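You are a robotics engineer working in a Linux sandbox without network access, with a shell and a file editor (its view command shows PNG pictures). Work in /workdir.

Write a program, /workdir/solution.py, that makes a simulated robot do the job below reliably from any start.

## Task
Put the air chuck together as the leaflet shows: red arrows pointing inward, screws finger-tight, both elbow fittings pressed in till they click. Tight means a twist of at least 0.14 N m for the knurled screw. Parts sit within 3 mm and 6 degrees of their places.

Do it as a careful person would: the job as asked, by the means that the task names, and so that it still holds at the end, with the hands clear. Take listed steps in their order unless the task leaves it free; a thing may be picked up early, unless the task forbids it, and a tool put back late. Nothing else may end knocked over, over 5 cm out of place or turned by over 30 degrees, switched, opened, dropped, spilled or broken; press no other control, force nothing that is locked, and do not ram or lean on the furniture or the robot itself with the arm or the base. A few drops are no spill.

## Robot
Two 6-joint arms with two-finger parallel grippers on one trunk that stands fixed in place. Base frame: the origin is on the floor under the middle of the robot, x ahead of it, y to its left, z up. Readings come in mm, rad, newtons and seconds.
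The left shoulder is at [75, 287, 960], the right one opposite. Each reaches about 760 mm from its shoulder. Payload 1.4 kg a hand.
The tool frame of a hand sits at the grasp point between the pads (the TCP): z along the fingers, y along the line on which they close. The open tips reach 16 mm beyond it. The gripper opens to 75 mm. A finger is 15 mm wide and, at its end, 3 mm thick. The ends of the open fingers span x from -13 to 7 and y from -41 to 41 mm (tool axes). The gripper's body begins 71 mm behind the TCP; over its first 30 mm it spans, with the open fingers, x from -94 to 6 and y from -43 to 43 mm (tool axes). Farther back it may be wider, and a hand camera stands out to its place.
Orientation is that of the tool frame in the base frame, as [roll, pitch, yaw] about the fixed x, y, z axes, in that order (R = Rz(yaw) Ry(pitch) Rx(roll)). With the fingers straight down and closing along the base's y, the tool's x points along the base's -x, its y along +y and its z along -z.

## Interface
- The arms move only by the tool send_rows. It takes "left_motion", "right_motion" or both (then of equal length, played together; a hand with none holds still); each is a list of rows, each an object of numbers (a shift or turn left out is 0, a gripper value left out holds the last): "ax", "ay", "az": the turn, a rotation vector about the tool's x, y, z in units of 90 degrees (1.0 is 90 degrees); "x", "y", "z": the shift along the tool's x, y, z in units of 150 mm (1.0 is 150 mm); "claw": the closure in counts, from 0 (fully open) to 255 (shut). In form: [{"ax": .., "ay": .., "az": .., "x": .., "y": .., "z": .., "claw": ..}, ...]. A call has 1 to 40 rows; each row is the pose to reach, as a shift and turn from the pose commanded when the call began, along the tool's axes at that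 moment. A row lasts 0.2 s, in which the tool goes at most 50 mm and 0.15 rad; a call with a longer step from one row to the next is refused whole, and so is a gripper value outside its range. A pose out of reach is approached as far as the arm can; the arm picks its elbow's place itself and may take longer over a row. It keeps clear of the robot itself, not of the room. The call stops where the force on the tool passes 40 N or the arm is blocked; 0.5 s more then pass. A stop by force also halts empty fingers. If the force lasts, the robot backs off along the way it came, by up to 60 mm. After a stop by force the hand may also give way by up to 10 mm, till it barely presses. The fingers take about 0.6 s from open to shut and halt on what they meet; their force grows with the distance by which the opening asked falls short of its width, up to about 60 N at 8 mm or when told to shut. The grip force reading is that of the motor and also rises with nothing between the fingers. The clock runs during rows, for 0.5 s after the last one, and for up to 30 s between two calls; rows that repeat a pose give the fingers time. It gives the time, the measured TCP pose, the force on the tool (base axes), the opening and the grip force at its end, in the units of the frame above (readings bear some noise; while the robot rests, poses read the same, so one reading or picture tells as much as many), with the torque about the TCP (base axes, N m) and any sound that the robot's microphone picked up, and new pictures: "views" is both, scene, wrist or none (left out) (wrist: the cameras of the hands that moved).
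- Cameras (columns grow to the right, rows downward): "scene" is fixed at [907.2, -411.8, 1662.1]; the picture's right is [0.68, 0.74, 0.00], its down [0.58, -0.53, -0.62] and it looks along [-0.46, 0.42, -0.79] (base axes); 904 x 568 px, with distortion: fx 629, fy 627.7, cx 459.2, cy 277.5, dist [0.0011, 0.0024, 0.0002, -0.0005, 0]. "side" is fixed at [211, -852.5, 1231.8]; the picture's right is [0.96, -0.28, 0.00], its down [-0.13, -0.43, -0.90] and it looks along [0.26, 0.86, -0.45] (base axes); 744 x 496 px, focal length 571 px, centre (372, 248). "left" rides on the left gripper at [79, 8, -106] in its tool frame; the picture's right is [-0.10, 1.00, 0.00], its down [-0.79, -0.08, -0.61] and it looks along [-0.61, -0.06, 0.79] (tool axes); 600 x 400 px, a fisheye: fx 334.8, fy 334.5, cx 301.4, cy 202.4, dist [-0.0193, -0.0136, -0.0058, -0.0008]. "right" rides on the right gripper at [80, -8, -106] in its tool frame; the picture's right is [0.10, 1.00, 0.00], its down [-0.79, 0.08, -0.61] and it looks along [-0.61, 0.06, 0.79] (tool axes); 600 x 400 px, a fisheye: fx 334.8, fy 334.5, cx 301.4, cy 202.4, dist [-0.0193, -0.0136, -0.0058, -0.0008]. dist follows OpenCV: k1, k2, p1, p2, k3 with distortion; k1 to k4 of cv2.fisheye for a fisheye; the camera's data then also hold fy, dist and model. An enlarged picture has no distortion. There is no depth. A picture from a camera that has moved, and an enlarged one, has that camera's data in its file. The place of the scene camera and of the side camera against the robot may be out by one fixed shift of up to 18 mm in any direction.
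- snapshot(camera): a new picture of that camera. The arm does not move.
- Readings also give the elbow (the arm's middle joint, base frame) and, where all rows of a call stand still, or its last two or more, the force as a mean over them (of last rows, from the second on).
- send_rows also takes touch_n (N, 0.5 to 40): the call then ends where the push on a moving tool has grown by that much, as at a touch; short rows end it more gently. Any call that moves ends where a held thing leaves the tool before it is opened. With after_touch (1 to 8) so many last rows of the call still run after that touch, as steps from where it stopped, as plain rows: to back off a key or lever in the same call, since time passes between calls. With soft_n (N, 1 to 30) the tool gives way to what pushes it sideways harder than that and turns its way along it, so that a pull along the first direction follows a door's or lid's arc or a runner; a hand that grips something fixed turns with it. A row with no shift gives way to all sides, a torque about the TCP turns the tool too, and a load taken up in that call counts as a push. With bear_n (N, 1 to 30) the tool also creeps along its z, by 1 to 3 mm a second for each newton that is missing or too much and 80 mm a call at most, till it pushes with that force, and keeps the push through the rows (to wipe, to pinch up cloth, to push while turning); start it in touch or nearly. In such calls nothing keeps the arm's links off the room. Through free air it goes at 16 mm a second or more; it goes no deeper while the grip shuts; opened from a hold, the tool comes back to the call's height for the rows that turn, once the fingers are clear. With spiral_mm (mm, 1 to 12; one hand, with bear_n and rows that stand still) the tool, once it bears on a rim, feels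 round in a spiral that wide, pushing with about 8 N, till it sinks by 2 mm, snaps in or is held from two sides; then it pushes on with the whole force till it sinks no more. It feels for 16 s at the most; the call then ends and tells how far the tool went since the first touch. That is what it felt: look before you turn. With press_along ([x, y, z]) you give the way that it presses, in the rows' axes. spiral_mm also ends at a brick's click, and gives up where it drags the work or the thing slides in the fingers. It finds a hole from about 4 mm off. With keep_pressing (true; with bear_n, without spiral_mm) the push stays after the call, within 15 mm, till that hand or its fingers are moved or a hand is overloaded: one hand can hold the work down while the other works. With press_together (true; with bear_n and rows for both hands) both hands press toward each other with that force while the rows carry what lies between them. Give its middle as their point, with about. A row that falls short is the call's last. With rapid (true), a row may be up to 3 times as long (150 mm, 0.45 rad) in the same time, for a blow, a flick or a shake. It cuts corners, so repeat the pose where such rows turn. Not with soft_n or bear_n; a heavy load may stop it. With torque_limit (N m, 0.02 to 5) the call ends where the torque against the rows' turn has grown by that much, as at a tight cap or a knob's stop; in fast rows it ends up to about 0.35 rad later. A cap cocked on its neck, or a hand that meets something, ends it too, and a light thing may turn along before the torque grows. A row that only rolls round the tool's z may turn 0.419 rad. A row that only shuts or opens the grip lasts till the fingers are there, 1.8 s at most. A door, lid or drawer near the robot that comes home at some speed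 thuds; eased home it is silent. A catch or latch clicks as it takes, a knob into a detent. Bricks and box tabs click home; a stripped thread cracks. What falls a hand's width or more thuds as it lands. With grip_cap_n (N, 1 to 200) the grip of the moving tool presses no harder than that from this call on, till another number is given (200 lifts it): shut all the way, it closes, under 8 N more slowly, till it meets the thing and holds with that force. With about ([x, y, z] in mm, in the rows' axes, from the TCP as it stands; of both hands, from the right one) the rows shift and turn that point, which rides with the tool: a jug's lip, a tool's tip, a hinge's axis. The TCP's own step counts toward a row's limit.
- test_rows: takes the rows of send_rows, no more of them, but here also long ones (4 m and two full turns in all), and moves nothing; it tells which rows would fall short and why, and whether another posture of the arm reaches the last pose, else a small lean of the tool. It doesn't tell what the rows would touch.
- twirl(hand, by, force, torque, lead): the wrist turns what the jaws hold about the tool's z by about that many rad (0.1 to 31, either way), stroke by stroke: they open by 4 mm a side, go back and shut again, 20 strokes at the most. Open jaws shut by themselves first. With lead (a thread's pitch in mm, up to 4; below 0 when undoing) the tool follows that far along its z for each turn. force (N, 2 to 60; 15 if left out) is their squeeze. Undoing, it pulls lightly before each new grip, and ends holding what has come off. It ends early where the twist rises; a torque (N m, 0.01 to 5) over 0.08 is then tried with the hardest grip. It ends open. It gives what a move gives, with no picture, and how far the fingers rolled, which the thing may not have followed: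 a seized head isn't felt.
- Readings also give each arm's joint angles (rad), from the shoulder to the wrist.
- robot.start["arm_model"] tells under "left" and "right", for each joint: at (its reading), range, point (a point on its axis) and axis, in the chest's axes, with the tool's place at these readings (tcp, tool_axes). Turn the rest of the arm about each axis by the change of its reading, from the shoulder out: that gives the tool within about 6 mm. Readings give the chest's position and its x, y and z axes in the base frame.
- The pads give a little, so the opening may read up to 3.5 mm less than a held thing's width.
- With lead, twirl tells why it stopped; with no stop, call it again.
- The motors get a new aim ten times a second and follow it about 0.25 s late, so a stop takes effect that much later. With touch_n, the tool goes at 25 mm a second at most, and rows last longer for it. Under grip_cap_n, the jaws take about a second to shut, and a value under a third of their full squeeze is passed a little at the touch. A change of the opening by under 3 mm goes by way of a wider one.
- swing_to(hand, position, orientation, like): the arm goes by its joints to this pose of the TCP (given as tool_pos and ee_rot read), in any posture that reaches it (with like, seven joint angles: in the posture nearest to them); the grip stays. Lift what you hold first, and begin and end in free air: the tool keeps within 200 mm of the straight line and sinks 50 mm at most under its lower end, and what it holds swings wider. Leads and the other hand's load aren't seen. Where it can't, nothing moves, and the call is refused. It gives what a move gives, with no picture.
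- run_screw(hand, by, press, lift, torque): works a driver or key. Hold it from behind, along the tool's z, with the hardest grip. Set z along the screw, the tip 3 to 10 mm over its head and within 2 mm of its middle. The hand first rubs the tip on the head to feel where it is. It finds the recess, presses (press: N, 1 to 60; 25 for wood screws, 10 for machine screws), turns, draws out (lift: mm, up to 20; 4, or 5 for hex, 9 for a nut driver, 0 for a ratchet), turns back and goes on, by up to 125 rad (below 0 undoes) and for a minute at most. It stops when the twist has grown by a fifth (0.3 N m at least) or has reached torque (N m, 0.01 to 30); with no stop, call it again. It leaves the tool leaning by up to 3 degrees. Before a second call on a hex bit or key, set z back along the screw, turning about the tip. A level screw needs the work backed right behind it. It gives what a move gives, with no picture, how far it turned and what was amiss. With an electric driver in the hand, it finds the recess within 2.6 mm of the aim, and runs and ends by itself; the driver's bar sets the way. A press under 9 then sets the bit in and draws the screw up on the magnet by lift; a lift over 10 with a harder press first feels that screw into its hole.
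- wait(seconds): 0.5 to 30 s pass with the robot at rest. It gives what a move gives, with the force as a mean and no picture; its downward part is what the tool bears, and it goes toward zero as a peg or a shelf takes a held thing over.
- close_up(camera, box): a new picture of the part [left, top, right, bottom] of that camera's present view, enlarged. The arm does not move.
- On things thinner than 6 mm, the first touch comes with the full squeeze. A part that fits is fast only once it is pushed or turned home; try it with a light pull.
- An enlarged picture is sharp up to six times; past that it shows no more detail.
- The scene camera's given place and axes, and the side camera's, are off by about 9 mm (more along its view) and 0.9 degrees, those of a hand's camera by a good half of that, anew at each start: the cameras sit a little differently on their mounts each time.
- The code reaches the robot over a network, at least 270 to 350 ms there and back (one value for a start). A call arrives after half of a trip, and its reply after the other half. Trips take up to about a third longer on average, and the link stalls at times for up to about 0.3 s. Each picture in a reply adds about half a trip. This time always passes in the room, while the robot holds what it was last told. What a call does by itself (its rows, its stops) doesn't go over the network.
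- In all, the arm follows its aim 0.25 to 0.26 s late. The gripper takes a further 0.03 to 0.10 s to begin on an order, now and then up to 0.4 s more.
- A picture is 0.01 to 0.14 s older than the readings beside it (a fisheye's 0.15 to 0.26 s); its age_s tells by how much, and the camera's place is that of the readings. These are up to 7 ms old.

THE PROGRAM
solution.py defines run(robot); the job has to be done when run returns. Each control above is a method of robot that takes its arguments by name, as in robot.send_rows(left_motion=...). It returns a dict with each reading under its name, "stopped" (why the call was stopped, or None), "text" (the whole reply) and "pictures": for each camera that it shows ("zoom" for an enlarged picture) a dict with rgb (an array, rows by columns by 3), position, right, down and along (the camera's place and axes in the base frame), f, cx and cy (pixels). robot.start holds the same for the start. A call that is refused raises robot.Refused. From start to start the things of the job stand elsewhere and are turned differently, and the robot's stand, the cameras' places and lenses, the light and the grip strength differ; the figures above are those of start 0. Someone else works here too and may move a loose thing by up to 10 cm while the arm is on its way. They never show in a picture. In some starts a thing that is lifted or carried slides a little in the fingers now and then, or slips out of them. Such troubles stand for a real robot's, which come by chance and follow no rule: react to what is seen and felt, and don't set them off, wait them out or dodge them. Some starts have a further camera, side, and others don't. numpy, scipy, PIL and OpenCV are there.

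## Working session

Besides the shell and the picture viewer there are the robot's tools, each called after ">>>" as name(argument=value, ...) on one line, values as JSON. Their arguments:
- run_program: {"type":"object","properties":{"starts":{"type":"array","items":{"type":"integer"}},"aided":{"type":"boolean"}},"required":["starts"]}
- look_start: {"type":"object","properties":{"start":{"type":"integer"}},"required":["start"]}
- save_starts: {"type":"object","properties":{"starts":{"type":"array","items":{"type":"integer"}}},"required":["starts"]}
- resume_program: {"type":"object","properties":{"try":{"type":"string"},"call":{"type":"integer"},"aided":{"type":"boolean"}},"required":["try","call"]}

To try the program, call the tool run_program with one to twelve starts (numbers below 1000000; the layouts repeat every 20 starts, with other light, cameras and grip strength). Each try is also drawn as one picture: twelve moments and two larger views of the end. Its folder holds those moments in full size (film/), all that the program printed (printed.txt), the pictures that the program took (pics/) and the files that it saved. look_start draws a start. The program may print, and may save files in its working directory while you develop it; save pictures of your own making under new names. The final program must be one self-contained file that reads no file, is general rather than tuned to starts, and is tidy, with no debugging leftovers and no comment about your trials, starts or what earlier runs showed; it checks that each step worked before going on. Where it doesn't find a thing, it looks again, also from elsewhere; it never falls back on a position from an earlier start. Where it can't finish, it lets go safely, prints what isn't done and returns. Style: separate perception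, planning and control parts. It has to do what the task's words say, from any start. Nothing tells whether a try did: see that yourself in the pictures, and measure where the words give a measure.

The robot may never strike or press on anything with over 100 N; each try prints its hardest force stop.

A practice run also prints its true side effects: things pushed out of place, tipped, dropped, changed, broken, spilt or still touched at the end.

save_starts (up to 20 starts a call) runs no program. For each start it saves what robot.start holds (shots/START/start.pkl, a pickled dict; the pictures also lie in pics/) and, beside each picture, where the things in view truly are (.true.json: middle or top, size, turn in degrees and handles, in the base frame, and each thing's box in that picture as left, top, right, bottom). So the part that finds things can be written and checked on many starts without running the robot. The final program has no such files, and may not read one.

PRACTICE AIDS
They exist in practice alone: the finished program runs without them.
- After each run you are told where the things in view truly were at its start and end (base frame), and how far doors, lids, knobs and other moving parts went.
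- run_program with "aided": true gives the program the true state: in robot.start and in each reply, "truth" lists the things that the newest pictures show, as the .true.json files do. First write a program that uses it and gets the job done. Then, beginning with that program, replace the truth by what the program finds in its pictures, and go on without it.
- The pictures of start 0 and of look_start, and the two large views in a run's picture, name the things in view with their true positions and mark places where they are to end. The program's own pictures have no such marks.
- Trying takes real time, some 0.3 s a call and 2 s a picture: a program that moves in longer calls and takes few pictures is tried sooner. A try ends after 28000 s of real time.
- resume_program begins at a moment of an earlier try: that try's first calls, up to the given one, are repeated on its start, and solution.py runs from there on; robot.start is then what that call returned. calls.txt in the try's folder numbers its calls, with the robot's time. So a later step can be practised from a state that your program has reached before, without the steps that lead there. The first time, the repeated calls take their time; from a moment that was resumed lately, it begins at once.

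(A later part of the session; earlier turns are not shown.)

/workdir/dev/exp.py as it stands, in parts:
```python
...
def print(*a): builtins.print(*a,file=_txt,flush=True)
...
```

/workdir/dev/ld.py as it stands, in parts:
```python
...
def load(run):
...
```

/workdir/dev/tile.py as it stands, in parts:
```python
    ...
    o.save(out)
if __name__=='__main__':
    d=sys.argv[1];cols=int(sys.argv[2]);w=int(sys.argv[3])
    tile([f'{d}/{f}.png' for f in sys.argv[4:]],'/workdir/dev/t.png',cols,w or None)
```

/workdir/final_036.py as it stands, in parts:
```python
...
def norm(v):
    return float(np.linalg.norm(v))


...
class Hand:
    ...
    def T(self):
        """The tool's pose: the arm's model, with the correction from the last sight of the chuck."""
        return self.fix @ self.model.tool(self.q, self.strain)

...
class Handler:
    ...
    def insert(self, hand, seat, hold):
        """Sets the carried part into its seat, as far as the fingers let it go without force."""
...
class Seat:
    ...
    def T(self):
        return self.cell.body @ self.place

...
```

>>> run_program(starts=[602,604,609,611,613,614,615,617,618,619], aided=false)

```text
start 602: the program ran to its end; ended at 3074 s after 1172 calls; force stops 0; side effects: none; picture: runs/036_start602/film.png
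truly, at the start (base frame, mm): green spring middle [413.0, 449.0, 768.0], turned -86.0 degrees; green spring middle [416.0, 394.0, 768.0], turned -86.0 degrees; green spring middle [420.0, 339.0, 768.0], turned -86.0 degrees; bronze piston middle [640.0, 416.0, 748.0], turned -84.0 degrees; wedge slide middle [448.0, 281.0, 764.0], turned 8.0 degrees; wedge slide middle [451.0, 229.0, 764.0], turned 0.0 degrees; red seal ring middle [624.0, 209.0, 757.0], turned -103.0 degrees; chuck cover middle [633.0, -264.0, 759.0], turned -79.0 degrees; locating block middle [424.0, -179.0, 769.0], turned -6.0 degrees; locating block middle [416.0, -222.0, 769.0], turned -12.0 degrees; locating block middle [409.0, -265.0, 769.0], turned -6.0 degrees; locating block middle [402.0, -309.0, 770.0], turned -12.0 degrees; knurled screw middle [476.0, -203.0, 761.0], turned -99.0 degrees; knurled screw middle [465.0, -272.0, 761.0], turned -99.0 degrees; knurled screw middle [453.0, -341.0, 761.0], turned -99.0 degrees; knurled screw middle [442.0, -410.0, 761.0], turned -99.0 degrees
truly, at the end (base frame, mm): green spring middle [550.0, -25.0, 762.0], turned -169.0 degrees; green spring middle [552.0, 24.0, 762.0], turned 0.0 degrees; green spring middle [594.0, -1.0, 762.0], turned -51.0 degrees; bronze piston middle [566.0, 0.0, 781.0], turned -84.0 degrees; wedge slide middle [565.0, -40.0, 795.0], turned -90.0 degrees; wedge slide middle [565.0, 41.0, 795.0], turned 90.0 degrees; red seal ring middle [565.0, 0.0, 799.0], turned -143.0 degrees; chuck cover middle [565.0, 0.0, 807.0], turned -90.0 degrees; locating block middle [608.0, 0.0, 818.0], turned -1.0 degrees; locating block middle [565.0, 42.0, 818.0], turned -90.0 degrees; locating block middle [565.0, -43.0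, 818.0], turned -90.0 degrees; locating block middle [524.0, 0.0, 818.0], turned 0.0 degrees; knurled screw middle [607.0, 42.0, 810.0], turned -89.0 degrees; knurled screw middle [607.0, -43.0, 810.0], turned -95.0 degrees; knurled screw middle [523.0, 42.0, 810.0], turned -96.0 degrees; knurled screw middle [523.0, -43.0, 810.0], turned -110.0 degrees
The chuck is assembled.

start 604: the program ran to its end; ended at 2706 s after 1014 calls; force stops 0; side effects: none; picture: runs/036_start604/film.png
truly, at the start (base frame, mm): green spring middle [421.0, 395.0, 768.0], turned -97.0 degrees; green spring middle [414.0, 340.0, 768.0], turned -97.0 degrees; green spring middle [407.0, 285.0, 768.0], turned -97.0 degrees; bronze piston middle [613.0, 404.0, 748.0], turned -81.0 degrees; wedge slide middle [424.0, 223.0, 764.0], turned -3.0 degrees; wedge slide middle [417.0, 171.0, 764.0], turned -11.0 degrees; red seal ring middle [612.0, 224.0, 757.0], turned -97.0 degrees; chuck cover middle [615.0, -223.0, 759.0], turned -84.0 degrees; locating block middle [429.0, -195.0, 769.0], turned 3.0 degrees; locating block middle [429.0, -239.0, 769.0], turned -3.0 degrees; locating block middle [429.0, -283.0, 769.0], turned 3.0 degrees; locating block middle [429.0, -327.0, 770.0], turned -3.0 degrees; knurled screw middle [485.0, -210.0, 761.0], turned -90.0 degrees; knurled screw middle [485.0, -280.0, 761.0], turned -90.0 degrees; knurled screw middle [485.0, -350.0, 761.0], turned -90.0 degrees; knurled screw middle [485.0, -420.0, 761.0], turned -90.0 degrees
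truly, at the end (base frame, mm): green spring middle [550.0, -24.0, 762.0], turned 178.0 degrees; green spring middle [550.0, 24.0, 762.0], turned -18.0 degrees; green spring middle [594.0, 0.0, 762.0], turned -172.0 degrees; bronze piston middle [565.0, -1.0, 781.0], turned -80.0 degrees; wedge slide middle [565.0, -42.0, 795.0], turned -90.0 degrees; wedge slide middle [565.0, 40.0, 795.0], turned 90.0 degrees; red seal ring middle [565.0, 0.0, 799.0], turned -138.0 degrees; chuck cover middle [565.0, -1.0, 807.0], turned -90.0 degrees; locating block middle [607.0, 0.0, 818.0], turned 0.0 degrees; locating block middle [565.0, 42.0, 818.0], turned -90.0 degrees; locating block middle [565.0, -43.0, 818.0], turned 90.0 degrees; locating block middle [523.0, -1.0, 818.0], turned 0.0 degrees; knurled screw middle [607.0, 42.0, 810.0], turned -80.0 degrees; knurled screw middle [607.0, -43.0, 810.0], turned -93.0 degrees; knurled screw middle [523.0, 42.0, 810.0], turned -83.0 degrees; knurled screw middle [523.0, -43.0, 810.0], turned -109.0 degrees
The chuck is assembled.

start 609: the program ran to its end; ended at 3004 s after 1126 calls; force stops 0; side effects: none; picture: runs/036_start609/film.png
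truly, at the start (base frame, mm): green spring middle [403.0, 388.0, 768.0], turned -83.0 degrees; green spring middle [409.0, 334.0, 768.0], turned -83.0 degrees; green spring middle [416.0, 279.0, 768.0], turned -83.0 degrees; bronze piston middle [587.0, 417.0, 748.0], turned -94.0 degrees; wedge slide middle [447.0, 222.0, 764.0], turned 11.0 degrees; wedge slide middle [453.0, 170.0, 764.0], turned 3.0 degrees; red seal ring middle [653.0, 227.0, 757.0], turned -83.0 degrees; chuck cover middle [651.0, -244.0, 759.0], turned -78.0 degrees; locating block middle [397.0, -166.0, 769.0], turned 9.0 degrees; locating block middle [402.0, -209.0, 769.0], turned 3.0 degrees; locating block middle [406.0, -253.0, 769.0], turned 9.0 degrees; locating block middle [411.0, -297.0, 770.0], turned 3.0 degrees; knurled screw middle [454.0, -175.0, 761.0], turned -84.0 degrees; knurled screw middle [462.0, -244.0, 761.0], turned -84.0 degrees; knurled screw middle [469.0, -314.0, 761.0], turned -84.0 degrees; knurled screw middle [476.0, -384.0, 761.0], turned -84.0 degrees
truly, at the end (base frame, mm): green spring middle [551.0, -24.0, 762.0], turned -157.0 degrees; green spring middle [552.0, 24.0, 762.0], turned 5.0 degrees; green spring middle [593.0, -1.0, 762.0], turned -153.0 degrees; bronze piston middle [566.0, -1.0, 781.0], turned -103.0 degrees; wedge slide middle [565.0, -42.0, 795.0], turned -90.0 degrees; wedge slide middle [565.0, 41.0, 795.0], turned 90.0 degrees; red seal ring middle [565.0, 0.0, 799.0], turned -131.0 degrees; chuck cover middle [565.0, -1.0, 807.0], turned -90.0 degrees; locating block middle [607.0, -1.0, 818.0], turned 0.0 degrees; locating block middle [565.0, 41.0, 818.0], turned -90.0 degrees; locating block middle [565.0, -42.0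, 818.0], turned 89.0 degrees; locating block middle [523.0, 0.0, 818.0], turned 0.0 degrees; knurled screw middle [607.0, 42.0, 810.0], turned -72.0 degrees; knurled screw middle [607.0, -43.0, 810.0], turned -81.0 degrees; knurled screw middle [523.0, 42.0, 810.0], turned -84.0 degrees; knurled screw middle [523.0, -43.0, 810.0], turned -102.0 degrees
The chuck is assembled.

start 611: the program ran to its end; ended at 2922 s after 1099 calls; force stops 0; side effects: none; picture: runs/036_start611/film.png
truly, at the start (base frame, mm): green spring middle [390.0, 416.0, 768.0], turned -84.0 degrees; green spring middle [396.0, 361.0, 768.0], turned -84.0 degrees; green spring middle [402.0, 307.0, 768.0], turned -84.0 degrees; bronze piston middle [638.0, 426.0, 748.0], turned -65.0 degrees; wedge slide middle [432.0, 250.0, 764.0], turned 10.0 degrees; wedge slide middle [438.0, 198.0, 764.0], turned 2.0 degrees; red seal ring middle [646.0, 230.0, 757.0], turned -98.0 degrees; chuck cover middle [633.0, -235.0, 759.0], turned -91.0 degrees; locating block middle [411.0, -154.0, 769.0], turned -2.0 degrees; locating block middle [407.0, -198.0, 769.0], turned -8.0 degrees; locating block middle [403.0, -242.0, 769.0], turned -2.0 degrees; locating block middle [400.0, -286.0, 770.0], turned -8.0 degrees; knurled screw middle [466.0, -174.0, 761.0], turned -95.0 degrees; knurled screw middle [460.0, -244.0, 761.0], turned -95.0 degrees; knurled screw middle [453.0, -313.0, 761.0], turned -95.0 degrees; knurled screw middle [447.0, -383.0, 761.0], turned -95.0 degrees
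truly, at the end (base frame, mm): green spring middle [550.0, -25.0, 762.0], turned -126.0 degrees; green spring middle [551.0, 24.0, 762.0], turned 10.0 degrees; green spring middle [593.0, 1.0, 762.0], turned -166.0 degrees; bronze piston middle [566.0, 0.0, 781.0], turned -65.0 degrees; wedge slide middle [565.0, -42.0, 795.0], turned -90.0 degrees; wedge slide middle [565.0, 42.0, 795.0], turned 90.0 degrees; red seal ring middle [565.0, -1.0, 799.0], turned -98.0 degrees; chuck cover middle [565.0, -1.0, 807.0], turned -90.0 degrees; locating block middle [607.0, 0.0, 818.0], turned 0.0 degrees; locating block middle [565.0, 42.0, 818.0], turned -90.0 degrees; locating block middle [565.0, -42.0, 818.0], turned -90.0 degrees; locating block middle [523.0, -1.0, 818.0], turned 0.0 degrees; knurled screw middle [607.0, 42.0, 810.0], turned -95.0 degrees; knurled screw middle [607.0, -43.0, 810.0], turned -88.0 degrees; knurled screw middle [523.0, 42.0, 810.0], turned -82.0 degrees; knurled screw middle [523.0, -43.0, 810.0], turned -107.0 degrees
The chuck is assembled.

start 613: the program ran to its end; ended at 2852 s after 1074 calls; force stops 0; side effects: none; picture: runs/036_start613/film.png
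truly, at the start (base frame, mm): green spring middle [420.0, 415.0, 768.0], turned -96.0 degrees; green spring middle [414.0, 361.0, 768.0], turned -96.0 degrees; green spring middle [408.0, 306.0, 768.0], turned -96.0 degrees; bronze piston middle [628.0, 386.0, 748.0], turned -69.0 degrees; wedge slide middle [425.0, 244.0, 764.0], turned -2.0 degrees; wedge slide middle [419.0, 192.0, 764.0], turned -10.0 degrees; red seal ring middle [628.0, 216.0, 757.0], turned -87.0 degrees; chuck cover middle [627.0, -221.0, 759.0], turned -78.0 degrees; locating block middle [383.0, -182.0, 769.0], turned 9.0 degrees; locating block middle [387.0, -226.0, 769.0], turned 3.0 degrees; locating block middle [392.0, -269.0, 769.0], turned 9.0 degrees; locating block middle [396.0, -313.0, 770.0], turned 3.0 degrees; knurled screw middle [440.0, -191.0, 761.0], turned -84.0 degrees; knurled screw middle [447.0, -261.0, 761.0], turned -84.0 degrees; knurled screw middle [454.0, -330.0, 761.0], turned -84.0 degrees; knurled screw middle [461.0, -400.0, 761.0], turned -84.0 degrees
truly, at the end (base frame, mm): green spring middle [551.0, -24.0, 762.0], turned 179.0 degrees; green spring middle [551.0, 23.0, 762.0], turned -11.0 degrees; green spring middle [593.0, -1.0, 762.0], turned -49.0 degrees; bronze piston middle [566.0, -1.0, 781.0], turned -76.0 degrees; wedge slide middle [565.0, -41.0, 795.0], turned -90.0 degrees; wedge slide middle [565.0, 42.0, 795.0], turned 90.0 degrees; red seal ring middle [565.0, 0.0, 799.0], turned -132.0 degrees; chuck cover middle [565.0, -1.0, 807.0], turned -90.0 degrees; locating block middle [607.0, 0.0, 818.0], turned 0.0 degrees; locating block middle [565.0, 41.0, 818.0], turned -90.0 degrees; locating block middle [565.0, -43.0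, 818.0], turned 90.0 degrees; locating block middle [523.0, 0.0, 818.0], turned 0.0 degrees; knurled screw middle [607.0, 42.0, 810.0], turned -50.0 degrees; knurled screw middle [607.0, -43.0, 810.0], turned -100.0 degrees; knurled screw middle [523.0, 42.0, 810.0], turned -73.0 degrees; knurled screw middle [523.0, -43.0, 810.0], turned -95.0 degrees
The chuck is assembled.

start 614: the program ran to its end; ended at 2874 s after 1045 calls; force stops 0; side effects: none; picture: runs/036_start614/film.png
truly, at the start (base frame, mm): green spring middle [388.0, 391.0, 768.0], turned -88.0 degrees; green spring middle [389.0, 336.0, 768.0], turned -88.0 degrees; green spring middle [391.0, 282.0, 768.0], turned -88.0 degrees; bronze piston middle [640.0, 403.0, 748.0], turned -95.0 degrees; wedge slide middle [417.0, 222.0, 764.0], turned 6.0 degrees; wedge slide middle [418.0, 170.0, 764.0], turned -2.0 degrees; red seal ring middle [598.0, 235.0, 757.0], turned -89.0 degrees; chuck cover middle [594.0, -254.0, 759.0], turned -80.0 degrees; locating block middle [382.0, -182.0, 769.0], turned 1.0 degrees; locating block middle [380.0, -226.0, 769.0], turned -5.0 degrees; locating block middle [379.0, -270.0, 769.0], turned 1.0 degrees; locating block middle [378.0, -314.0, 770.0], turned -5.0 degrees; knurled screw middle [437.0, -198.0, 761.0], turned -92.0 degrees; knurled screw middle [435.0, -268.0, 761.0], turned -92.0 degrees; knurled screw middle [433.0, -338.0, 761.0], turned -92.0 degrees; knurled screw middle [431.0, -408.0, 761.0], turned -92.0 degrees
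truly, at the end (base frame, mm): green spring middle [550.0, -25.0, 762.0], turned -117.0 degrees; green spring middle [550.0, 24.0, 762.0], turned -6.0 degrees; green spring middle [593.0, 0.0, 762.0], turned 179.0 degrees; bronze piston middle [566.0, -1.0, 781.0], turned -106.0 degrees; wedge slide middle [565.0, -42.0, 795.0], turned -90.0 degrees; wedge slide middle [565.0, 42.0, 795.0], turned 90.0 degrees; red seal ring middle [565.0, -1.0, 799.0], turned -121.0 degrees; chuck cover middle [565.0, 0.0, 807.0], turned -90.0 degrees; locating block middle [608.0, 0.0, 818.0], turned 0.0 degrees; locating block middle [565.0, 42.0, 818.0], turned -91.0 degrees; locating block middle [565.0, -42.0, 818.0], turned -90.0 degrees; locating block middle [523.0, 0.0, 818.0], turned 0.0 degrees; knurled screw middle [607.0, 42.0, 810.0], turned -56.0 degrees; knurled screw middle [607.0, -43.0, 810.0], turned -89.0 degrees; knurled screw middle [523.0, 42.0, 810.0], turned -90.0 degrees; knurled screw middle [523.0, -43.0, 810.0], turned -108.0 degrees
The chuck is assembled.

start 615: the program ran to its end; ended at 2963 s after 1116 calls; force stops 0; side effects: none; picture: runs/036_start615/film.png
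truly, at the start (base frame, mm): green spring middle [380.0, 401.0, 768.0], turned -90.0 degrees; green spring middle [381.0, 346.0, 768.0], turned -90.0 degrees; green spring middle [381.0, 291.0, 768.0], turned -90.0 degrees; bronze piston middle [621.0, 396.0, 748.0], turned -97.0 degrees; wedge slide middle [406.0, 232.0, 764.0], turned 4.0 degrees; wedge slide middle [406.0, 180.0, 764.0], turned -4.0 degrees; red seal ring middle [569.0, 233.0, 757.0], turned -92.0 degrees; chuck cover middle [601.0, -244.0, 759.0], turned -92.0 degrees; locating block middle [403.0, -163.0, 769.0], turned -2.0 degrees; locating block middle [399.0, -207.0, 769.0], turned -8.0 degrees; locating block middle [395.0, -250.0, 769.0], turned -2.0 degrees; locating block middle [391.0, -294.0, 770.0], turned -8.0 degrees; knurled screw middle [458.0, -183.0, 761.0], turned -95.0 degrees; knurled screw middle [451.0, -253.0, 761.0], turned -95.0 degrees; knurled screw middle [445.0, -322.0, 761.0], turned -95.0 degrees; knurled screw middle [438.0, -392.0, 761.0], turned -95.0 degrees
truly, at the end (base frame, mm): green spring middle [551.0, -25.0, 762.0], turned -130.0 degrees; green spring middle [552.0, 24.0, 762.0], turned -27.0 degrees; green spring middle [593.0, 0.0, 762.0], turned -177.0 degrees; bronze piston middle [565.0, -1.0, 781.0], turned -108.0 degrees; wedge slide middle [565.0, -41.0, 795.0], turned -89.0 degrees; wedge slide middle [565.0, 40.0, 795.0], turned 90.0 degrees; red seal ring middle [565.0, 0.0, 799.0], turned -95.0 degrees; chuck cover middle [565.0, 0.0, 807.0], turned -90.0 degrees; locating block middle [608.0, 0.0, 818.0], turned 0.0 degrees; locating block middle [565.0, 41.0, 818.0], turned -89.0 degrees; locating block middle [565.0, -42.0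, 818.0], turned -90.0 degrees; locating block middle [524.0, 0.0, 818.0], turned 0.0 degrees; knurled screw middle [607.0, 42.0, 810.0], turned -85.0 degrees; knurled screw middle [607.0, -43.0, 810.0], turned -97.0 degrees; knurled screw middle [523.0, 42.0, 810.0], turned -96.0 degrees; knurled screw middle [523.0, -43.0, 810.0], turned -107.0 degrees
The chuck is assembled.

start 617: the program ran to its end; ended at 2805 s after 1047 calls; force stops 0; side effects: none; picture: runs/036_start617/film.png
truly, at the start (base frame, mm): green spring middle [401.0, 432.0, 768.0], turned -92.0 degrees; green spring middle [399.0, 377.0, 768.0], turned -92.0 degrees; green spring middle [397.0, 322.0, 768.0], turned -92.0 degrees; bronze piston middle [660.0, 390.0, 748.0], turned -59.0 degrees; wedge slide middle [419.0, 261.0, 764.0], turned 2.0 degrees; wedge slide middle [417.0, 209.0, 764.0], turned -6.0 degrees; red seal ring middle [616.0, 214.0, 757.0], turned -90.0 degrees; chuck cover middle [644.0, -252.0, 759.0], turned -70.0 degrees; locating block middle [431.0, -216.0, 769.0], turned 0.0 degrees; locating block middle [428.0, -260.0, 769.0], turned -6.0 degrees; locating block middle [426.0, -304.0, 769.0], turned 0.0 degrees; locating block middle [423.0, -348.0, 770.0], turned -6.0 degrees; knurled screw middle [486.0, -234.0, 761.0], turned -93.0 degrees; knurled screw middle [482.0, -304.0, 761.0], turned -93.0 degrees; knurled screw middle [478.0, -374.0, 761.0], turned -93.0 degrees; knurled screw middle [473.0, -444.0, 761.0], turned -93.0 degrees
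truly, at the end (base frame, mm): green spring middle [551.0, -25.0, 762.0], turned -152.0 degrees; green spring middle [550.0, 24.0, 762.0], turned -11.0 degrees; green spring middle [593.0, 0.0, 762.0], turned -47.0 degrees; bronze piston middle [565.0, 0.0, 781.0], turned -59.0 degrees; wedge slide middle [565.0, -42.0, 795.0], turned -89.0 degrees; wedge slide middle [565.0, 42.0, 795.0], turned 90.0 degrees; red seal ring middle [565.0, -1.0, 799.0], turned -121.0 degrees; chuck cover middle [565.0, 0.0, 807.0], turned -90.0 degrees; locating block middle [608.0, 0.0, 818.0], turned 0.0 degrees; locating block middle [565.0, 42.0, 818.0], turned -90.0 degrees; locating block middle [565.0, -42.0, 818.0], turned -90.0 degrees; locating block middle [524.0, 0.0, 818.0], turned 0.0 degrees; knurled screw middle [607.0, 42.0, 810.0], turned -82.0 degrees; knurled screw middle [607.0, -43.0, 810.0], turned -100.0 degrees; knurled screw middle [523.0, 42.0, 810.0], turned -94.0 degrees; knurled screw middle [523.0, -43.0, 810.0], turned -109.0 degrees
The chuck is assembled.

start 618: the program ran to its end; ended at 2803 s after 1010 calls; force stops 0; side effects: none; picture: runs/036_start618/film.png
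truly, at the start (base frame, mm): green spring middle [388.0, 374.0, 768.0], turned -79.0 degrees; green spring middle [398.0, 320.0, 768.0], turned -79.0 degrees; green spring middle [408.0, 266.0, 768.0], turned -79.0 degrees; bronze piston middle [637.0, 396.0, 748.0], turned -67.0 degrees; wedge slide middle [443.0, 211.0, 764.0], turned 15.0 degrees; wedge slide middle [453.0, 160.0, 764.0], turned 7.0 degrees; red seal ring middle [620.0, 225.0, 757.0], turned -90.0 degrees; chuck cover middle [619.0, -281.0, 759.0], turned -107.0 degrees; locating block middle [403.0, -192.0, 769.0], turned 4.0 degrees; locating block middle [404.0, -236.0, 769.0], turned -2.0 degrees; locating block middle [405.0, -280.0, 769.0], turned 4.0 degrees; locating block middle [406.0, -324.0, 770.0], turned -2.0 degrees; knurled screw middle [459.0, -206.0, 761.0], turned -89.0 degrees; knurled screw middle [461.0, -276.0, 761.0], turned -89.0 degrees; knurled screw middle [462.0, -346.0, 761.0], turned -89.0 degrees; knurled screw middle [463.0, -415.0, 761.0], turned -89.0 degrees
truly, at the end (base frame, mm): green spring middle [552.0, -24.0, 762.0], turned -107.0 degrees; green spring middle [551.0, 24.0, 762.0], turned 7.0 degrees; green spring middle [594.0, -1.0, 762.0], turned -151.0 degrees; bronze piston middle [565.0, -1.0, 781.0], turned -68.0 degrees; wedge slide middle [565.0, -42.0, 795.0], turned -91.0 degrees; wedge slide middle [565.0, 42.0, 795.0], turned 91.0 degrees; red seal ring middle [565.0, 0.0, 799.0], turned -142.0 degrees; chuck cover middle [565.0, -1.0, 807.0], turned -90.0 degrees; locating block middle [607.0, -1.0, 818.0], turned -1.0 degrees; locating block middle [565.0, 41.0, 818.0], turned -90.0 degrees; locating block middle [565.0, -43.0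, 818.0], turned 90.0 degrees; locating block middle [523.0, -1.0, 818.0], turned 0.0 degrees; knurled screw middle [607.0, 42.0, 810.0], turned -78.0 degrees; knurled screw middle [607.0, -43.0, 810.0], turned -94.0 degrees; knurled screw middle [523.0, 42.0, 810.0], turned -77.0 degrees; knurled screw middle [523.0, -43.0, 810.0], turned -104.0 degrees
The chuck is assembled.

start 619: the program ran to its end; ended at 2858 s after 1041 calls; force stops 0; side effects: none; picture: runs/036_start619/film.png
truly, at the start (base frame, mm): green spring middle [416.0, 428.0, 768.0], turned -86.0 degrees; green spring middle [420.0, 374.0, 768.0], turned -86.0 degrees; green spring middle [424.0, 319.0, 768.0], turned -86.0 degrees; bronze piston middle [658.0, 384.0, 748.0], turned -103.0 degrees; wedge slide middle [452.0, 261.0, 764.0], turned 8.0 degrees; wedge slide middle [455.0, 209.0, 764.0], turned 0.0 degrees; red seal ring middle [641.0, 221.0, 757.0], turned -100.0 degrees; chuck cover middle [623.0, -247.0, 759.0], turned -84.0 degrees; locating block middle [412.0, -213.0, 769.0], turned 6.0 degrees; locating block middle [414.0, -257.0, 769.0], turned 0.0 degrees; locating block middle [416.0, -301.0, 769.0], turned 6.0 degrees; locating block middle [418.0, -345.0, 770.0], turned 0.0 degrees; knurled screw middle [469.0, -225.0, 761.0], turned -87.0 degrees; knurled screw middle [472.0, -295.0, 761.0], turned -87.0 degrees; knurled screw middle [475.0, -365.0, 761.0], turned -87.0 degrees; knurled screw middle [479.0, -435.0, 761.0], turned -87.0 degrees
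truly, at the end (base frame, mm): green spring middle [550.0, -25.0, 762.0], turned -167.0 degrees; green spring middle [551.0, 25.0, 762.0], turned -3.0 degrees; green spring middle [594.0, 0.0, 762.0], turned -47.0 degrees; bronze piston middle [565.0, 0.0, 781.0], turned -111.0 degrees; wedge slide middle [565.0, -42.0, 795.0], turned -91.0 degrees; wedge slide middle [565.0, 42.0, 795.0], turned 90.0 degrees; red seal ring middle [565.0, -1.0, 799.0], turned -110.0 degrees; chuck cover middle [565.0, -1.0, 807.0], turned -90.0 degrees; locating block middle [607.0, 0.0, 818.0], turned 0.0 degrees; locating block middle [565.0, 41.0, 818.0], turned -90.0 degrees; locating block middle [565.0, -42.0, 818.0], turned 91.0 degrees; locating block middle [523.0, -1.0, 818.0], turned 0.0 degrees; knurled screw middle [607.0, 42.0, 810.0], turned -73.0 degrees; knurled screw middle [607.0, -43.0, 810.0], turned -90.0 degrees; knurled screw middle [523.0, 42.0, 810.0], turned -76.0 degrees; knurled screw middle [523.0, -43.0, 810.0], turned -98.0 degrees
The chuck is assembled.
```

```bash
cd /workdir; ls runs/036_start602 runs/036_start602/film; ls runs/036_start602/pics | wc -l; ls runs/036_start602/pics | tail -6; head -5 runs/036_start602/calls.txt; tail -30 runs/036_start602/calls.txt; cat runs/036_start*/calls.txt | sed -E 's/[0-9.]+//g' | sort | uniq -c | sort -rn | head -20
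```

```text
runs/036_start602:
calls.txt
film
film.png
pics
printed.txt
solution.py

runs/036_start602/film:
00_0s.png
01_55s.png
02_150s.png
03_251s.png
04_493s.png
05_773s.png
06_1072s.png
07_1323s.png
08_1814s.png
09_2238s.png
10_2903s.png
11_3074s.png
518
985_zoom.json
985_zoom.png
991_zoom.json
991_zoom.png
998_zoom.json
998_zoom.png
1 3.8 s send_rows
2 7.6 s send_rows
3 8.9 s send_rows
4 9.2 s close_up
5 12.1 s send_rows
1143 3006.2 s send_rows
1144 3008.2 s send_rows
1145 3010.3 s send_rows
1146 3012.3 s send_rows
1147 3016.2 s send_rows
1148 3020.1 s send_rows
1149 3021.5 s send_rows
1150 3023.5 s send_rows
1151 3025.0 s send_rows
1152 3027.4 s send_rows
1153 3029.0 s send_rows
1154 3030.2 s send_rows
1155 3032.1 s send_rows
1156 3035.0 s send_rows
1157 3035.3 s close_up
1158 3035.9 s close_up
1159 3036.9 s close_up
1160 3042.6 s send_rows
1161 3048.1 s send_rows
1162 3048.4 s close_up
1163 3049.3 s close_up
1164 3055.2 s send_rows
1165 3055.6 s close_up
1166 3056.4 s close_up
1167 3062.1 s send_rows
1168 3062.4 s close_up
1169 3063.3 s close_up
1170 3068.5 s send_rows
1171 3068.8 s close_up
1172 3074.1 s send_rows
   8083   s send_rows
   2513   s close_up
    148   s swing_to
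```

View /workdir/runs/036_start602/film.png

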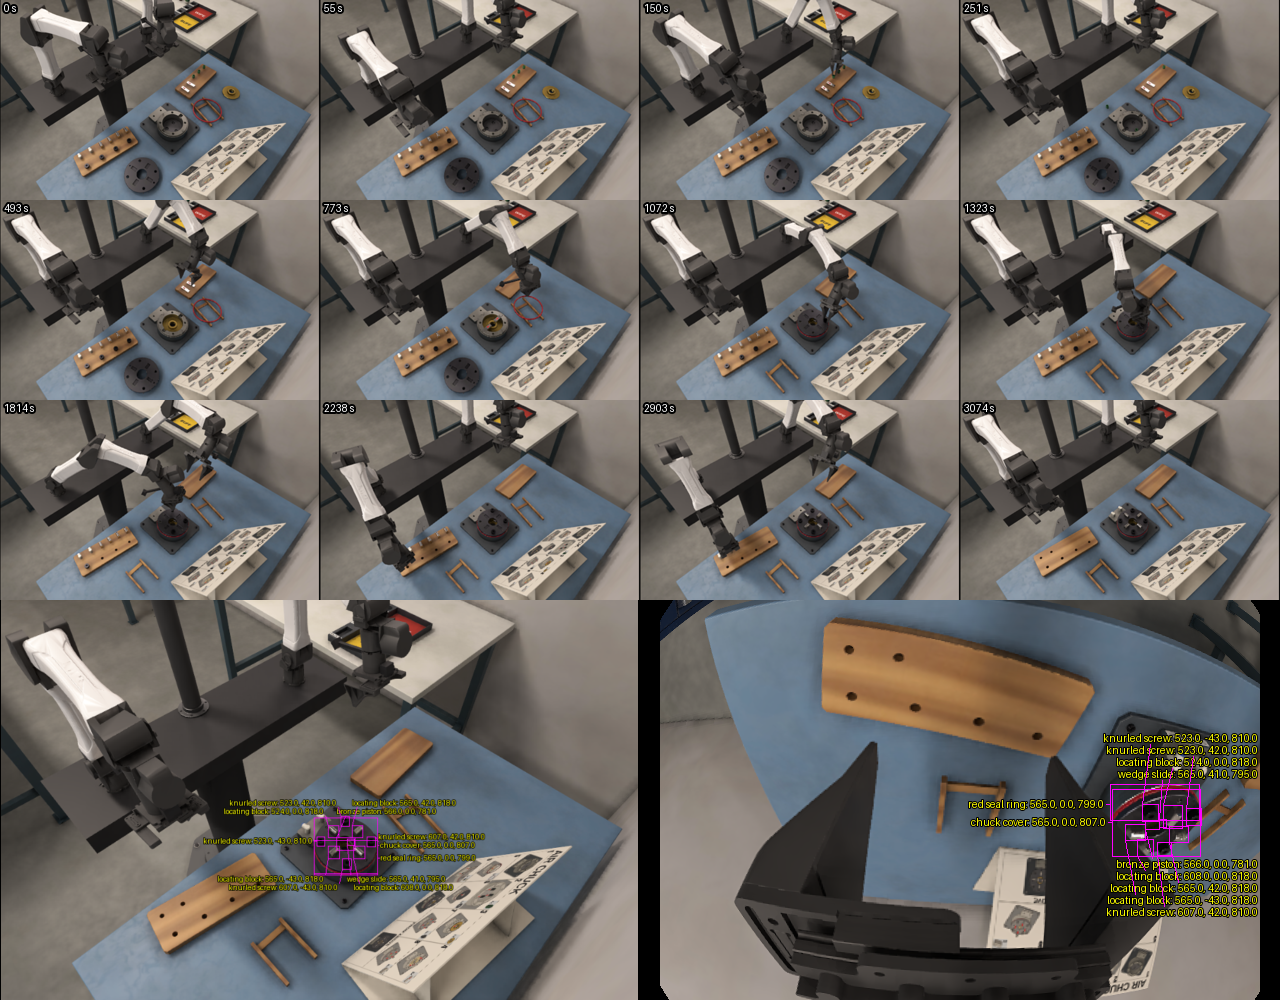

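```bash
cd /workdir; cat runs/036_start602/pics/998_zoom.json; echo; cat > dev/v1.py <<'EOF'
"""Elbow seating and recovery looks, from the pictures that a final try took."""
import sys,glob,json,os,numpy as np,cv2
sys.path.insert(0,'/workdir')
import final_036 as S
def pics(run):
    out=[]
    for f in glob.glob(run+'/pics/*_zoom.json'):
        d=json.load(open(f));d['n']=int(os.path.basename(f).split('_')[0]);d['file']=f[:-4]+'png';out.append(d)
    return sorted(out,key=lambda d:d['n'])
if __name__=='__main__':
    tiles=[]
    for run in sorted(glob.glob('/workdir/runs/%s_*'%sys.argv[1])):
        P=pics(run);T={int(l.split()[0]):float(l.split()[1]) for l in open(run+'/calls.txt')}
        far=[]
        for d in P:
            p,a=np.array(d['position']),np.array(d['along']);im=cv2.imread(d['file']);h,w=im.shape[:2]
            r=a+np.array(d['right'])*(w/2-d['cx'])/d['f']+np.array(d['down'])*(h/2-d['cy'])/d['f']
            s=(770-p[2])/r[2];at=p+s*r;field=w/d['f']*s
            if np.linalg.norm(s*r)>265 and field>150 and T[d['n']]>135 and (np.hypot(at[0]-565,at[1])>150 or field>330):far.append((d['n'],int(T[d['n']]),at[:2].round().astype(int).tolist(),int(field)))
        print(run[-3:],far)
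        im=cv2.imread(P[-1]['file']);im=cv2.resize(im,(380,int(380*im.shape[0]/im.shape[1])),interpolation=cv2.INTER_AREA)[:340]
        t=np.zeros((340,380,3),np.uint8);t[:im.shape[0]]=im;cv2.putText(t,run[-3:],(5,20),0,.7,(0,255,255),2);tiles.append(t)
    while len(tiles)%4:tiles.append(tiles[0]*0)
    cv2.imwrite('/workdir/dev/t.png',np.vstack([np.hstack(tiles[i:i+4]) for i in range(0,len(tiles),4)]))
EOF
python dev/v1.py 036
```

```text
{"position": [563.8, -153.3, 895.5], "right": [-0.9278, -0.3609, -0.0946], "down": [-0.2359, 0.3708, 0.8983], "along": [-0.2891, 0.8557, -0.4292], "f": 579.4, "cx": 288.2, "cy": 493.3, "age_s": 0.172}Traceback (most recent call last):
  File "/workdir/dev/v1.py", line 19, in <module>
    if np.linalg.norm(s*r)>265 and field>150 and T[d['n']]>135 and (np.hypot(at[0]-565,at[1])>150 or field>330):far.append((d['n'],int(T[d['n']]),at[:2].round().astype(int).tolist(),int(field)))
                                                 ~^^^^^^^^
KeyError: 1177
```

View /workdir/dev/t.png

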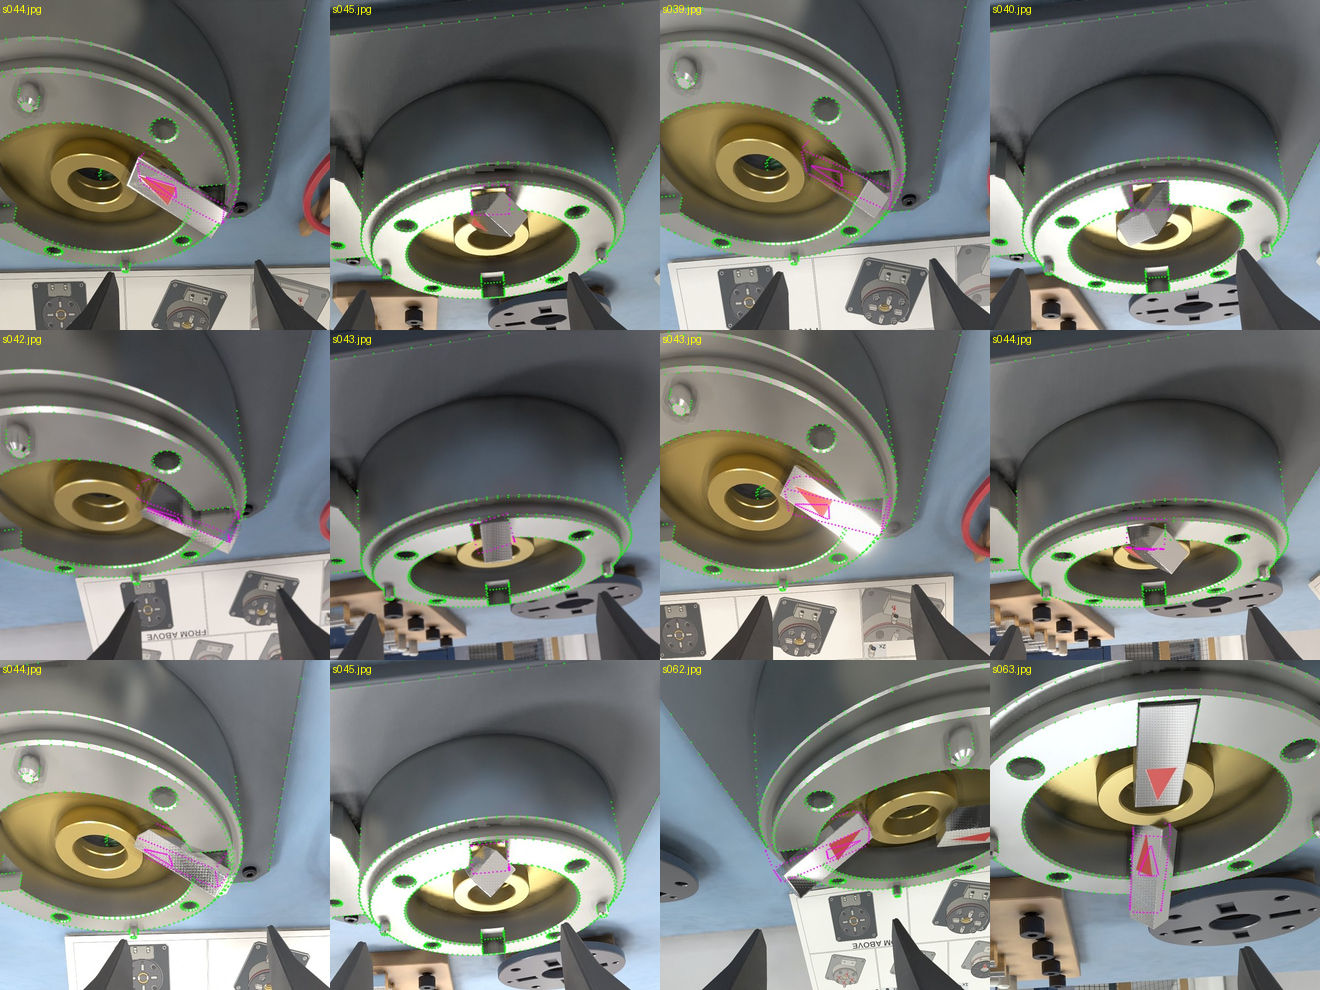

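```bash
cd /workdir; python - <<'EOF'
s=open('dev/v1.py').read()
s=s.replace("T={int(l.split()[0]):float(l.split()[1]) for l in open(run+'/calls.txt')}","C=[l.split() for l in open(run+'/calls.txt') if 'close_up' in l];T={d['n']:float(c[1]) for d,c in zip(P,C)};print(len(P),len(C),P[-1]['n'],C[-1][0],end=' ')")
open('dev/v1.py','w').write(s)
EOF
rm dev/t.png; python dev/v1.py 036
```

```text
255 255 1245 1171 602 [(80, 170, [1655, -373], 1524), (165, 365, [552, -496], 756), (417, 941, [700, 108], 264), (418, 942, [690, -86], 190), (436, 982, [724, 81], 242), (442, 1000, [716, 74], 237), (450, 1020, [718, 79], 244), (459, 1043, [730, 81], 249), (473, 1081, [728, 81], 248), (494, 1139, [726, 82], 248), (502, 1160, [737, 84], 255), (509, 1180, [732, 84], 252), (516, 1198, [726, 79], 246), (524, 1213, [738, 87], 254), (531, 1230, [711, 76], 234), (577, 1340, [739, 87], 255), (599, 1399, [648, -182], 192), (910, 2251, [565, -177], 188), (1046, 2632, [719, 16], 261), (1098, 2754, [650, -173], 193), (1232, 3036, [735, 31], 237)]
243 243 1085 1013 604 [(78, 161, [1070, -170], 890), (130, 270, [574, 235], 475), (258, 556, [439, 294], 576), (381, 846, [725, 113], 286), (382, 847, [692, -97], 199), (384, 850, [709, 104], 262), (403, 892, [721, 96], 267), (409, 909, [738, 104], 284), (415, 927, [718, 97], 266), (422, 945, [731, 99], 277), (428, 963, [726, 100], 272), (434, 981, [742, 106], 288), (441, 999, [751, 107], 294), (447, 1016, [738, 103], 285), (453, 1034, [712, 93], 259), (460, 1051, [727, 100], 274), (466, 1069, [754, 112], 298), (472, 1092, [729, 99], 275), (479, 1114, [720, 96], 267), (485, 1135, [761, 111], 304), (503, 1178, [727, 99], 276), (526, 1239, [645, -184], 193), (529, 1242, [638, -144], 178), (794, 1985, [562, -183], 192), (801, 1997, [556, -152], 184), (918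, 2333, [731, 4], 269), (919, 2333, [643, -130], 188), (974, 2457, [636, -162], 189), (1072, 2666, [736, 26], 236)]
264 264 1200 1125 609 [(80, 164, [1531, -233], 1451), (135, 280, [548, 356], 639), (160, 341, [457, 286], 588), (183, 392, [572, -537], 853), (247, 539, [457, 288], 587), (329, 731, [628, -146], 181), (438, 981, [728, 135], 288), (441, 985, [713, 122], 266), (457, 1022, [708, 79], 243), (597, 1401, [649, -208], 203), (600, 1405, [641, -164], 186), (887, 2218, [524, -183], 188), (1001, 2552, [739, 18], 272), (1002, 2552, [648, -149], 195), (1053, 2675, [646, -188], 198), (1056, 2678, [628, -155], 182), (1076, 2724, [722, -20], 289), (1077, 2724, [643, -182], 196), (1079, 2727, [727, -26], 285), (1080, 2728, [628, -152], 181), (1188, 2965, [737, 37], 239)]
251 251 1171 1098 611 [(78, 163, [734, -44], 272), (79, 164, [689, 119], 194), (81, 168, [3474, -713], 3906), (103, 212, [478, 290], 596), (137, 292, [724, -42], 206), (139, 296, [630, 670], 1011), (169, 367, [719, 34], 204), (171, 371, [1980, -46548], 60441), (236, 525, [655, 166], 193), (285, 642, [610, -174], 183), (288, 646, [608, -148], 172), (410, 936, [785, 142], 326), (411, 937, [668, -135], 204), (417, 949, [757, 130], 296), (431, 976, [686, 103], 276), (436, 993, [869, 172], 404), (442, 1011, [807, 134], 342), (450, 1031, [825, 143], 356), (456, 1049, [841, 148], 372), (462, 1067, [866, 161], 394), (469, 1085, [890, 175], 424), (476, 1105, [800, 129], 332), (484, 1127, [820, 139], 354), (492, 1147, [901, 175], 430), (498, 1166, [784, 130], 319), (504, 1184, [911, 176], 437), (510, 1207, [803, 138], 336), (517, 1228, [889, 170], 416), (524, 1246, [822, 145], 353), (549, 1311, [671, -238], 209), (552, 1315, [657, -186], 187), (565, 1341, [650, -142], 204), (836, 2098, [587, -242], 211), (841, 2107,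 [574, -184], 190), (991, 2519, [744, 23], 276), (992, 2520, [662, -166], 200), (1015, 2578, [703, 67], 272), (1016, 2579, [675, -120], 207), (1045, 2643, [682, -231], 215), (1049, 2647, [654, -182], 191), (1061, 2671, [643, -159], 214), (1076, 2710, [581, -172], 201), (1137, 2843, [495, -134], 172), (1158, 2881, [796, 9], 263), (1162, 2894, [572, 154], 226)]
257 257 1147 1073 613 [(79, 158, [722, -41], 331), (131, 273, [584, 266], 532), (166, 352, [569, -333], 546), (307, 678, [622, -141], 176), (436, 973, [721, 89], 266), (467, 1046, [710, 85], 231), (479, 1081, [711, 86], 235), (520, 1196, [711, 86], 233), (527, 1211, [716, 89], 238), (583, 1365, [648, -205], 197), (586, 1368, [639, -167], 181), (871, 2156, [602, -190], 196), (981, 2475, [646, -144], 191), (1033, 2593, [640, -179], 191), (1036, 2597, [621, -142], 175)]
251 251 1117 1044 614 [(77, 162, [1522, -434], 1648), (129, 271, [533, 684], 958), (222, 489, [614, 147], 175), (421, 1000, [740, 151], 280), (424, 1004, [706, 130], 245), (454, 1078, [719, 90], 255), (564, 1388, [646, -191], 198), (568, 1392, [633, -146], 181), (827, 2121, [556, -181], 194), (939, 2452, [760, 29], 262), (940, 2453, [641, -141], 194), (942, 2456, [727, 23], 230), (964, 2512, [710, 70], 257), (1023, 2639, [392, -292], 182), (1105, 2834, [729, 36], 224)]
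262 262 1188 1115 615 [(78, 163, [1127, -229], 880), (122, 265, [367, -1], 170), (126, 277, [364, 27], 284), (144, 325, [584, 273], 494), (221, 499, [566, 152], 334), (440, 1009, [729, 118], 276), (443, 1012, [714, 110], 257), (459, 1049, [810, 131], 312), (465, 1066, [776, 113], 287), (471, 1083, [771, 110], 283), (480, 1105, [752, 103], 266), (487, 1125, [786, 114], 294), (493, 1143, [839, 134], 341), (503, 1166, [790, 117], 298), (510, 1185, [761, 107], 273), (517, 1205, [789, 118], 297), (523, 1223, [759, 105], 271), (532, 1244, [798, 121], 302), (538, 1262, [792, 118], 300), (544, 1280, [760, 107], 272), (552, 1304, [793, 118], 301), (558, 1321, [804, 123], 311), (565, 1331, [804, 124], 309), (587, 1390, [649, -192], 195), (594, 1403, [636, -141], 173), (863, 2148, [586, -154], 183), (981, 2489, [735, 1], 261), (982, 2490, [644, -132], 184), (1010, 2554, [395, -184], 185), (1051, 2656, [604, -176], 188)]
247 247 1117 1046 617 [(70, 150, [668, 135], 195), (73, 154, [2271, -450], 2334), (222, 492, [649, 143], 188), (415, 924, [762, 161], 346), (416, 924, [702, -114], 204), (418, 928, [741, 151], 319), (433, 962, [791, 155], 322), (440, 982, [757, 132], 291), (447, 1000, [772, 144], 306), (453, 1018, [746, 129], 281), (460, 1037, [785, 149], 320), (468, 1057, [791, 149], 321), (474, 1075, [767, 138], 300), (480, 1093, [755, 133], 289), (487, 1111, [804, 157], 335), (493, 1129, [791, 150], 324), (499, 1147, [755, 132], 289), (506, 1165, [764, 138], 295), (512, 1186, [758, 135], 292), (518, 1207, [791, 155], 328), (535, 1247, [741, 128], 275), (557, 1308, [722, 9], 289), (558, 1309, [661, -217], 207), (561, 1313, [643, -157], 180), (835, 2078, [571, -208], 201), (840, 2086, [566, -169], 186), (957, 2437, [786, 25], 327), (958, 2438, [656, -160], 199), (960, 2441, [738, 22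], 282), (1005, 2550, [646, -176], 193), (1009, 2554, [635, -148], 182), (1105, 2764, [806, 33], 277), (1109, 2776, [557, 161], 236)]
239 239 1082 1009 618 [(76, 158, [678, 124], 192), (127, 270, [588, 437], 749), (235, 519, [680, 154], 197), (398, 913, [764, 142], 333), (399, 914, [704, -109], 205), (401, 917, [731, 126], 294), (418, 957, [788, 144], 329), (424, 975, [736, 114], 279), (431, 996, [768, 130], 309), (438, 1015, [752, 124], 295), (445, 1036, [817, 151], 360), (452, 1056, [774, 130], 314), (460, 1076, [802, 150], 344), (466, 1094, [785, 136], 324), (472, 1112, [833, 161], 371), (479, 1131, [747, 119], 293), (485, 1151, [765, 135], 307), (495, 1178, [761, 128], 303), (501, 1200, [774, 141], 313), (507, 1224, [780, 139], 323), (514, 1242, [776, 132], 317), (533, 1301, [658, -202], 202), (543, 1316, [652, -169], 188), (796, 2053, [577, -211], 206), (802, 2063, [561, -154], 182), (910, 2392, [768, 13], 312), (911, 2392, [653, -145], 196), (913, 2396, [734, 11], 274), (963, 2516, [638, -164], 187), (966, 2519, [627, -139], 178), (1069, 2758, [801, 42], 274)]
244 244 1113 1040 619 [(75, 162, [1093, -134], 790), (127, 280, [619, 493], 817), (275, 631, [627, -152], 180), (396, 906, [749, 128], 287), (397, 907, [695, -108], 200), (399, 910, [726, 113], 260), (418, 954, [773, 126], 290), (424, 972, [776, 129], 300), (430, 991, [768, 120], 291), (438, 1013, [748, 113], 273), (445, 1033, [739, 108], 265), (452, 1055, [736, 110], 263), (460, 1076, [743, 106], 267), (467, 1097, [773, 122], 296), (479, 1125, [736, 105], 262), (487, 1148, [733, 107], 259), (494, 1168, [748, 113], 273), (502, 1192, [769, 122], 292), (508, 1212, [785, 128], 307), (514, 1234, [768, 120], 291), (531, 1273, [785, 129], 300), (555, 1339, [657, -223], 205), (561, 1349, [638, -158], 178), (662, 1628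, [654, 127], 297), (836, 2140, [612, -203], 203), (842, 2150, [587, -153], 182), (944, 2461, [765, 0], 276), (945, 2462, [650, -155], 197), (999, 2587, [641, -175], 191), (1002, 2591, [624, -143], 177), (1026, 2650, [528, -158], 192)]
```

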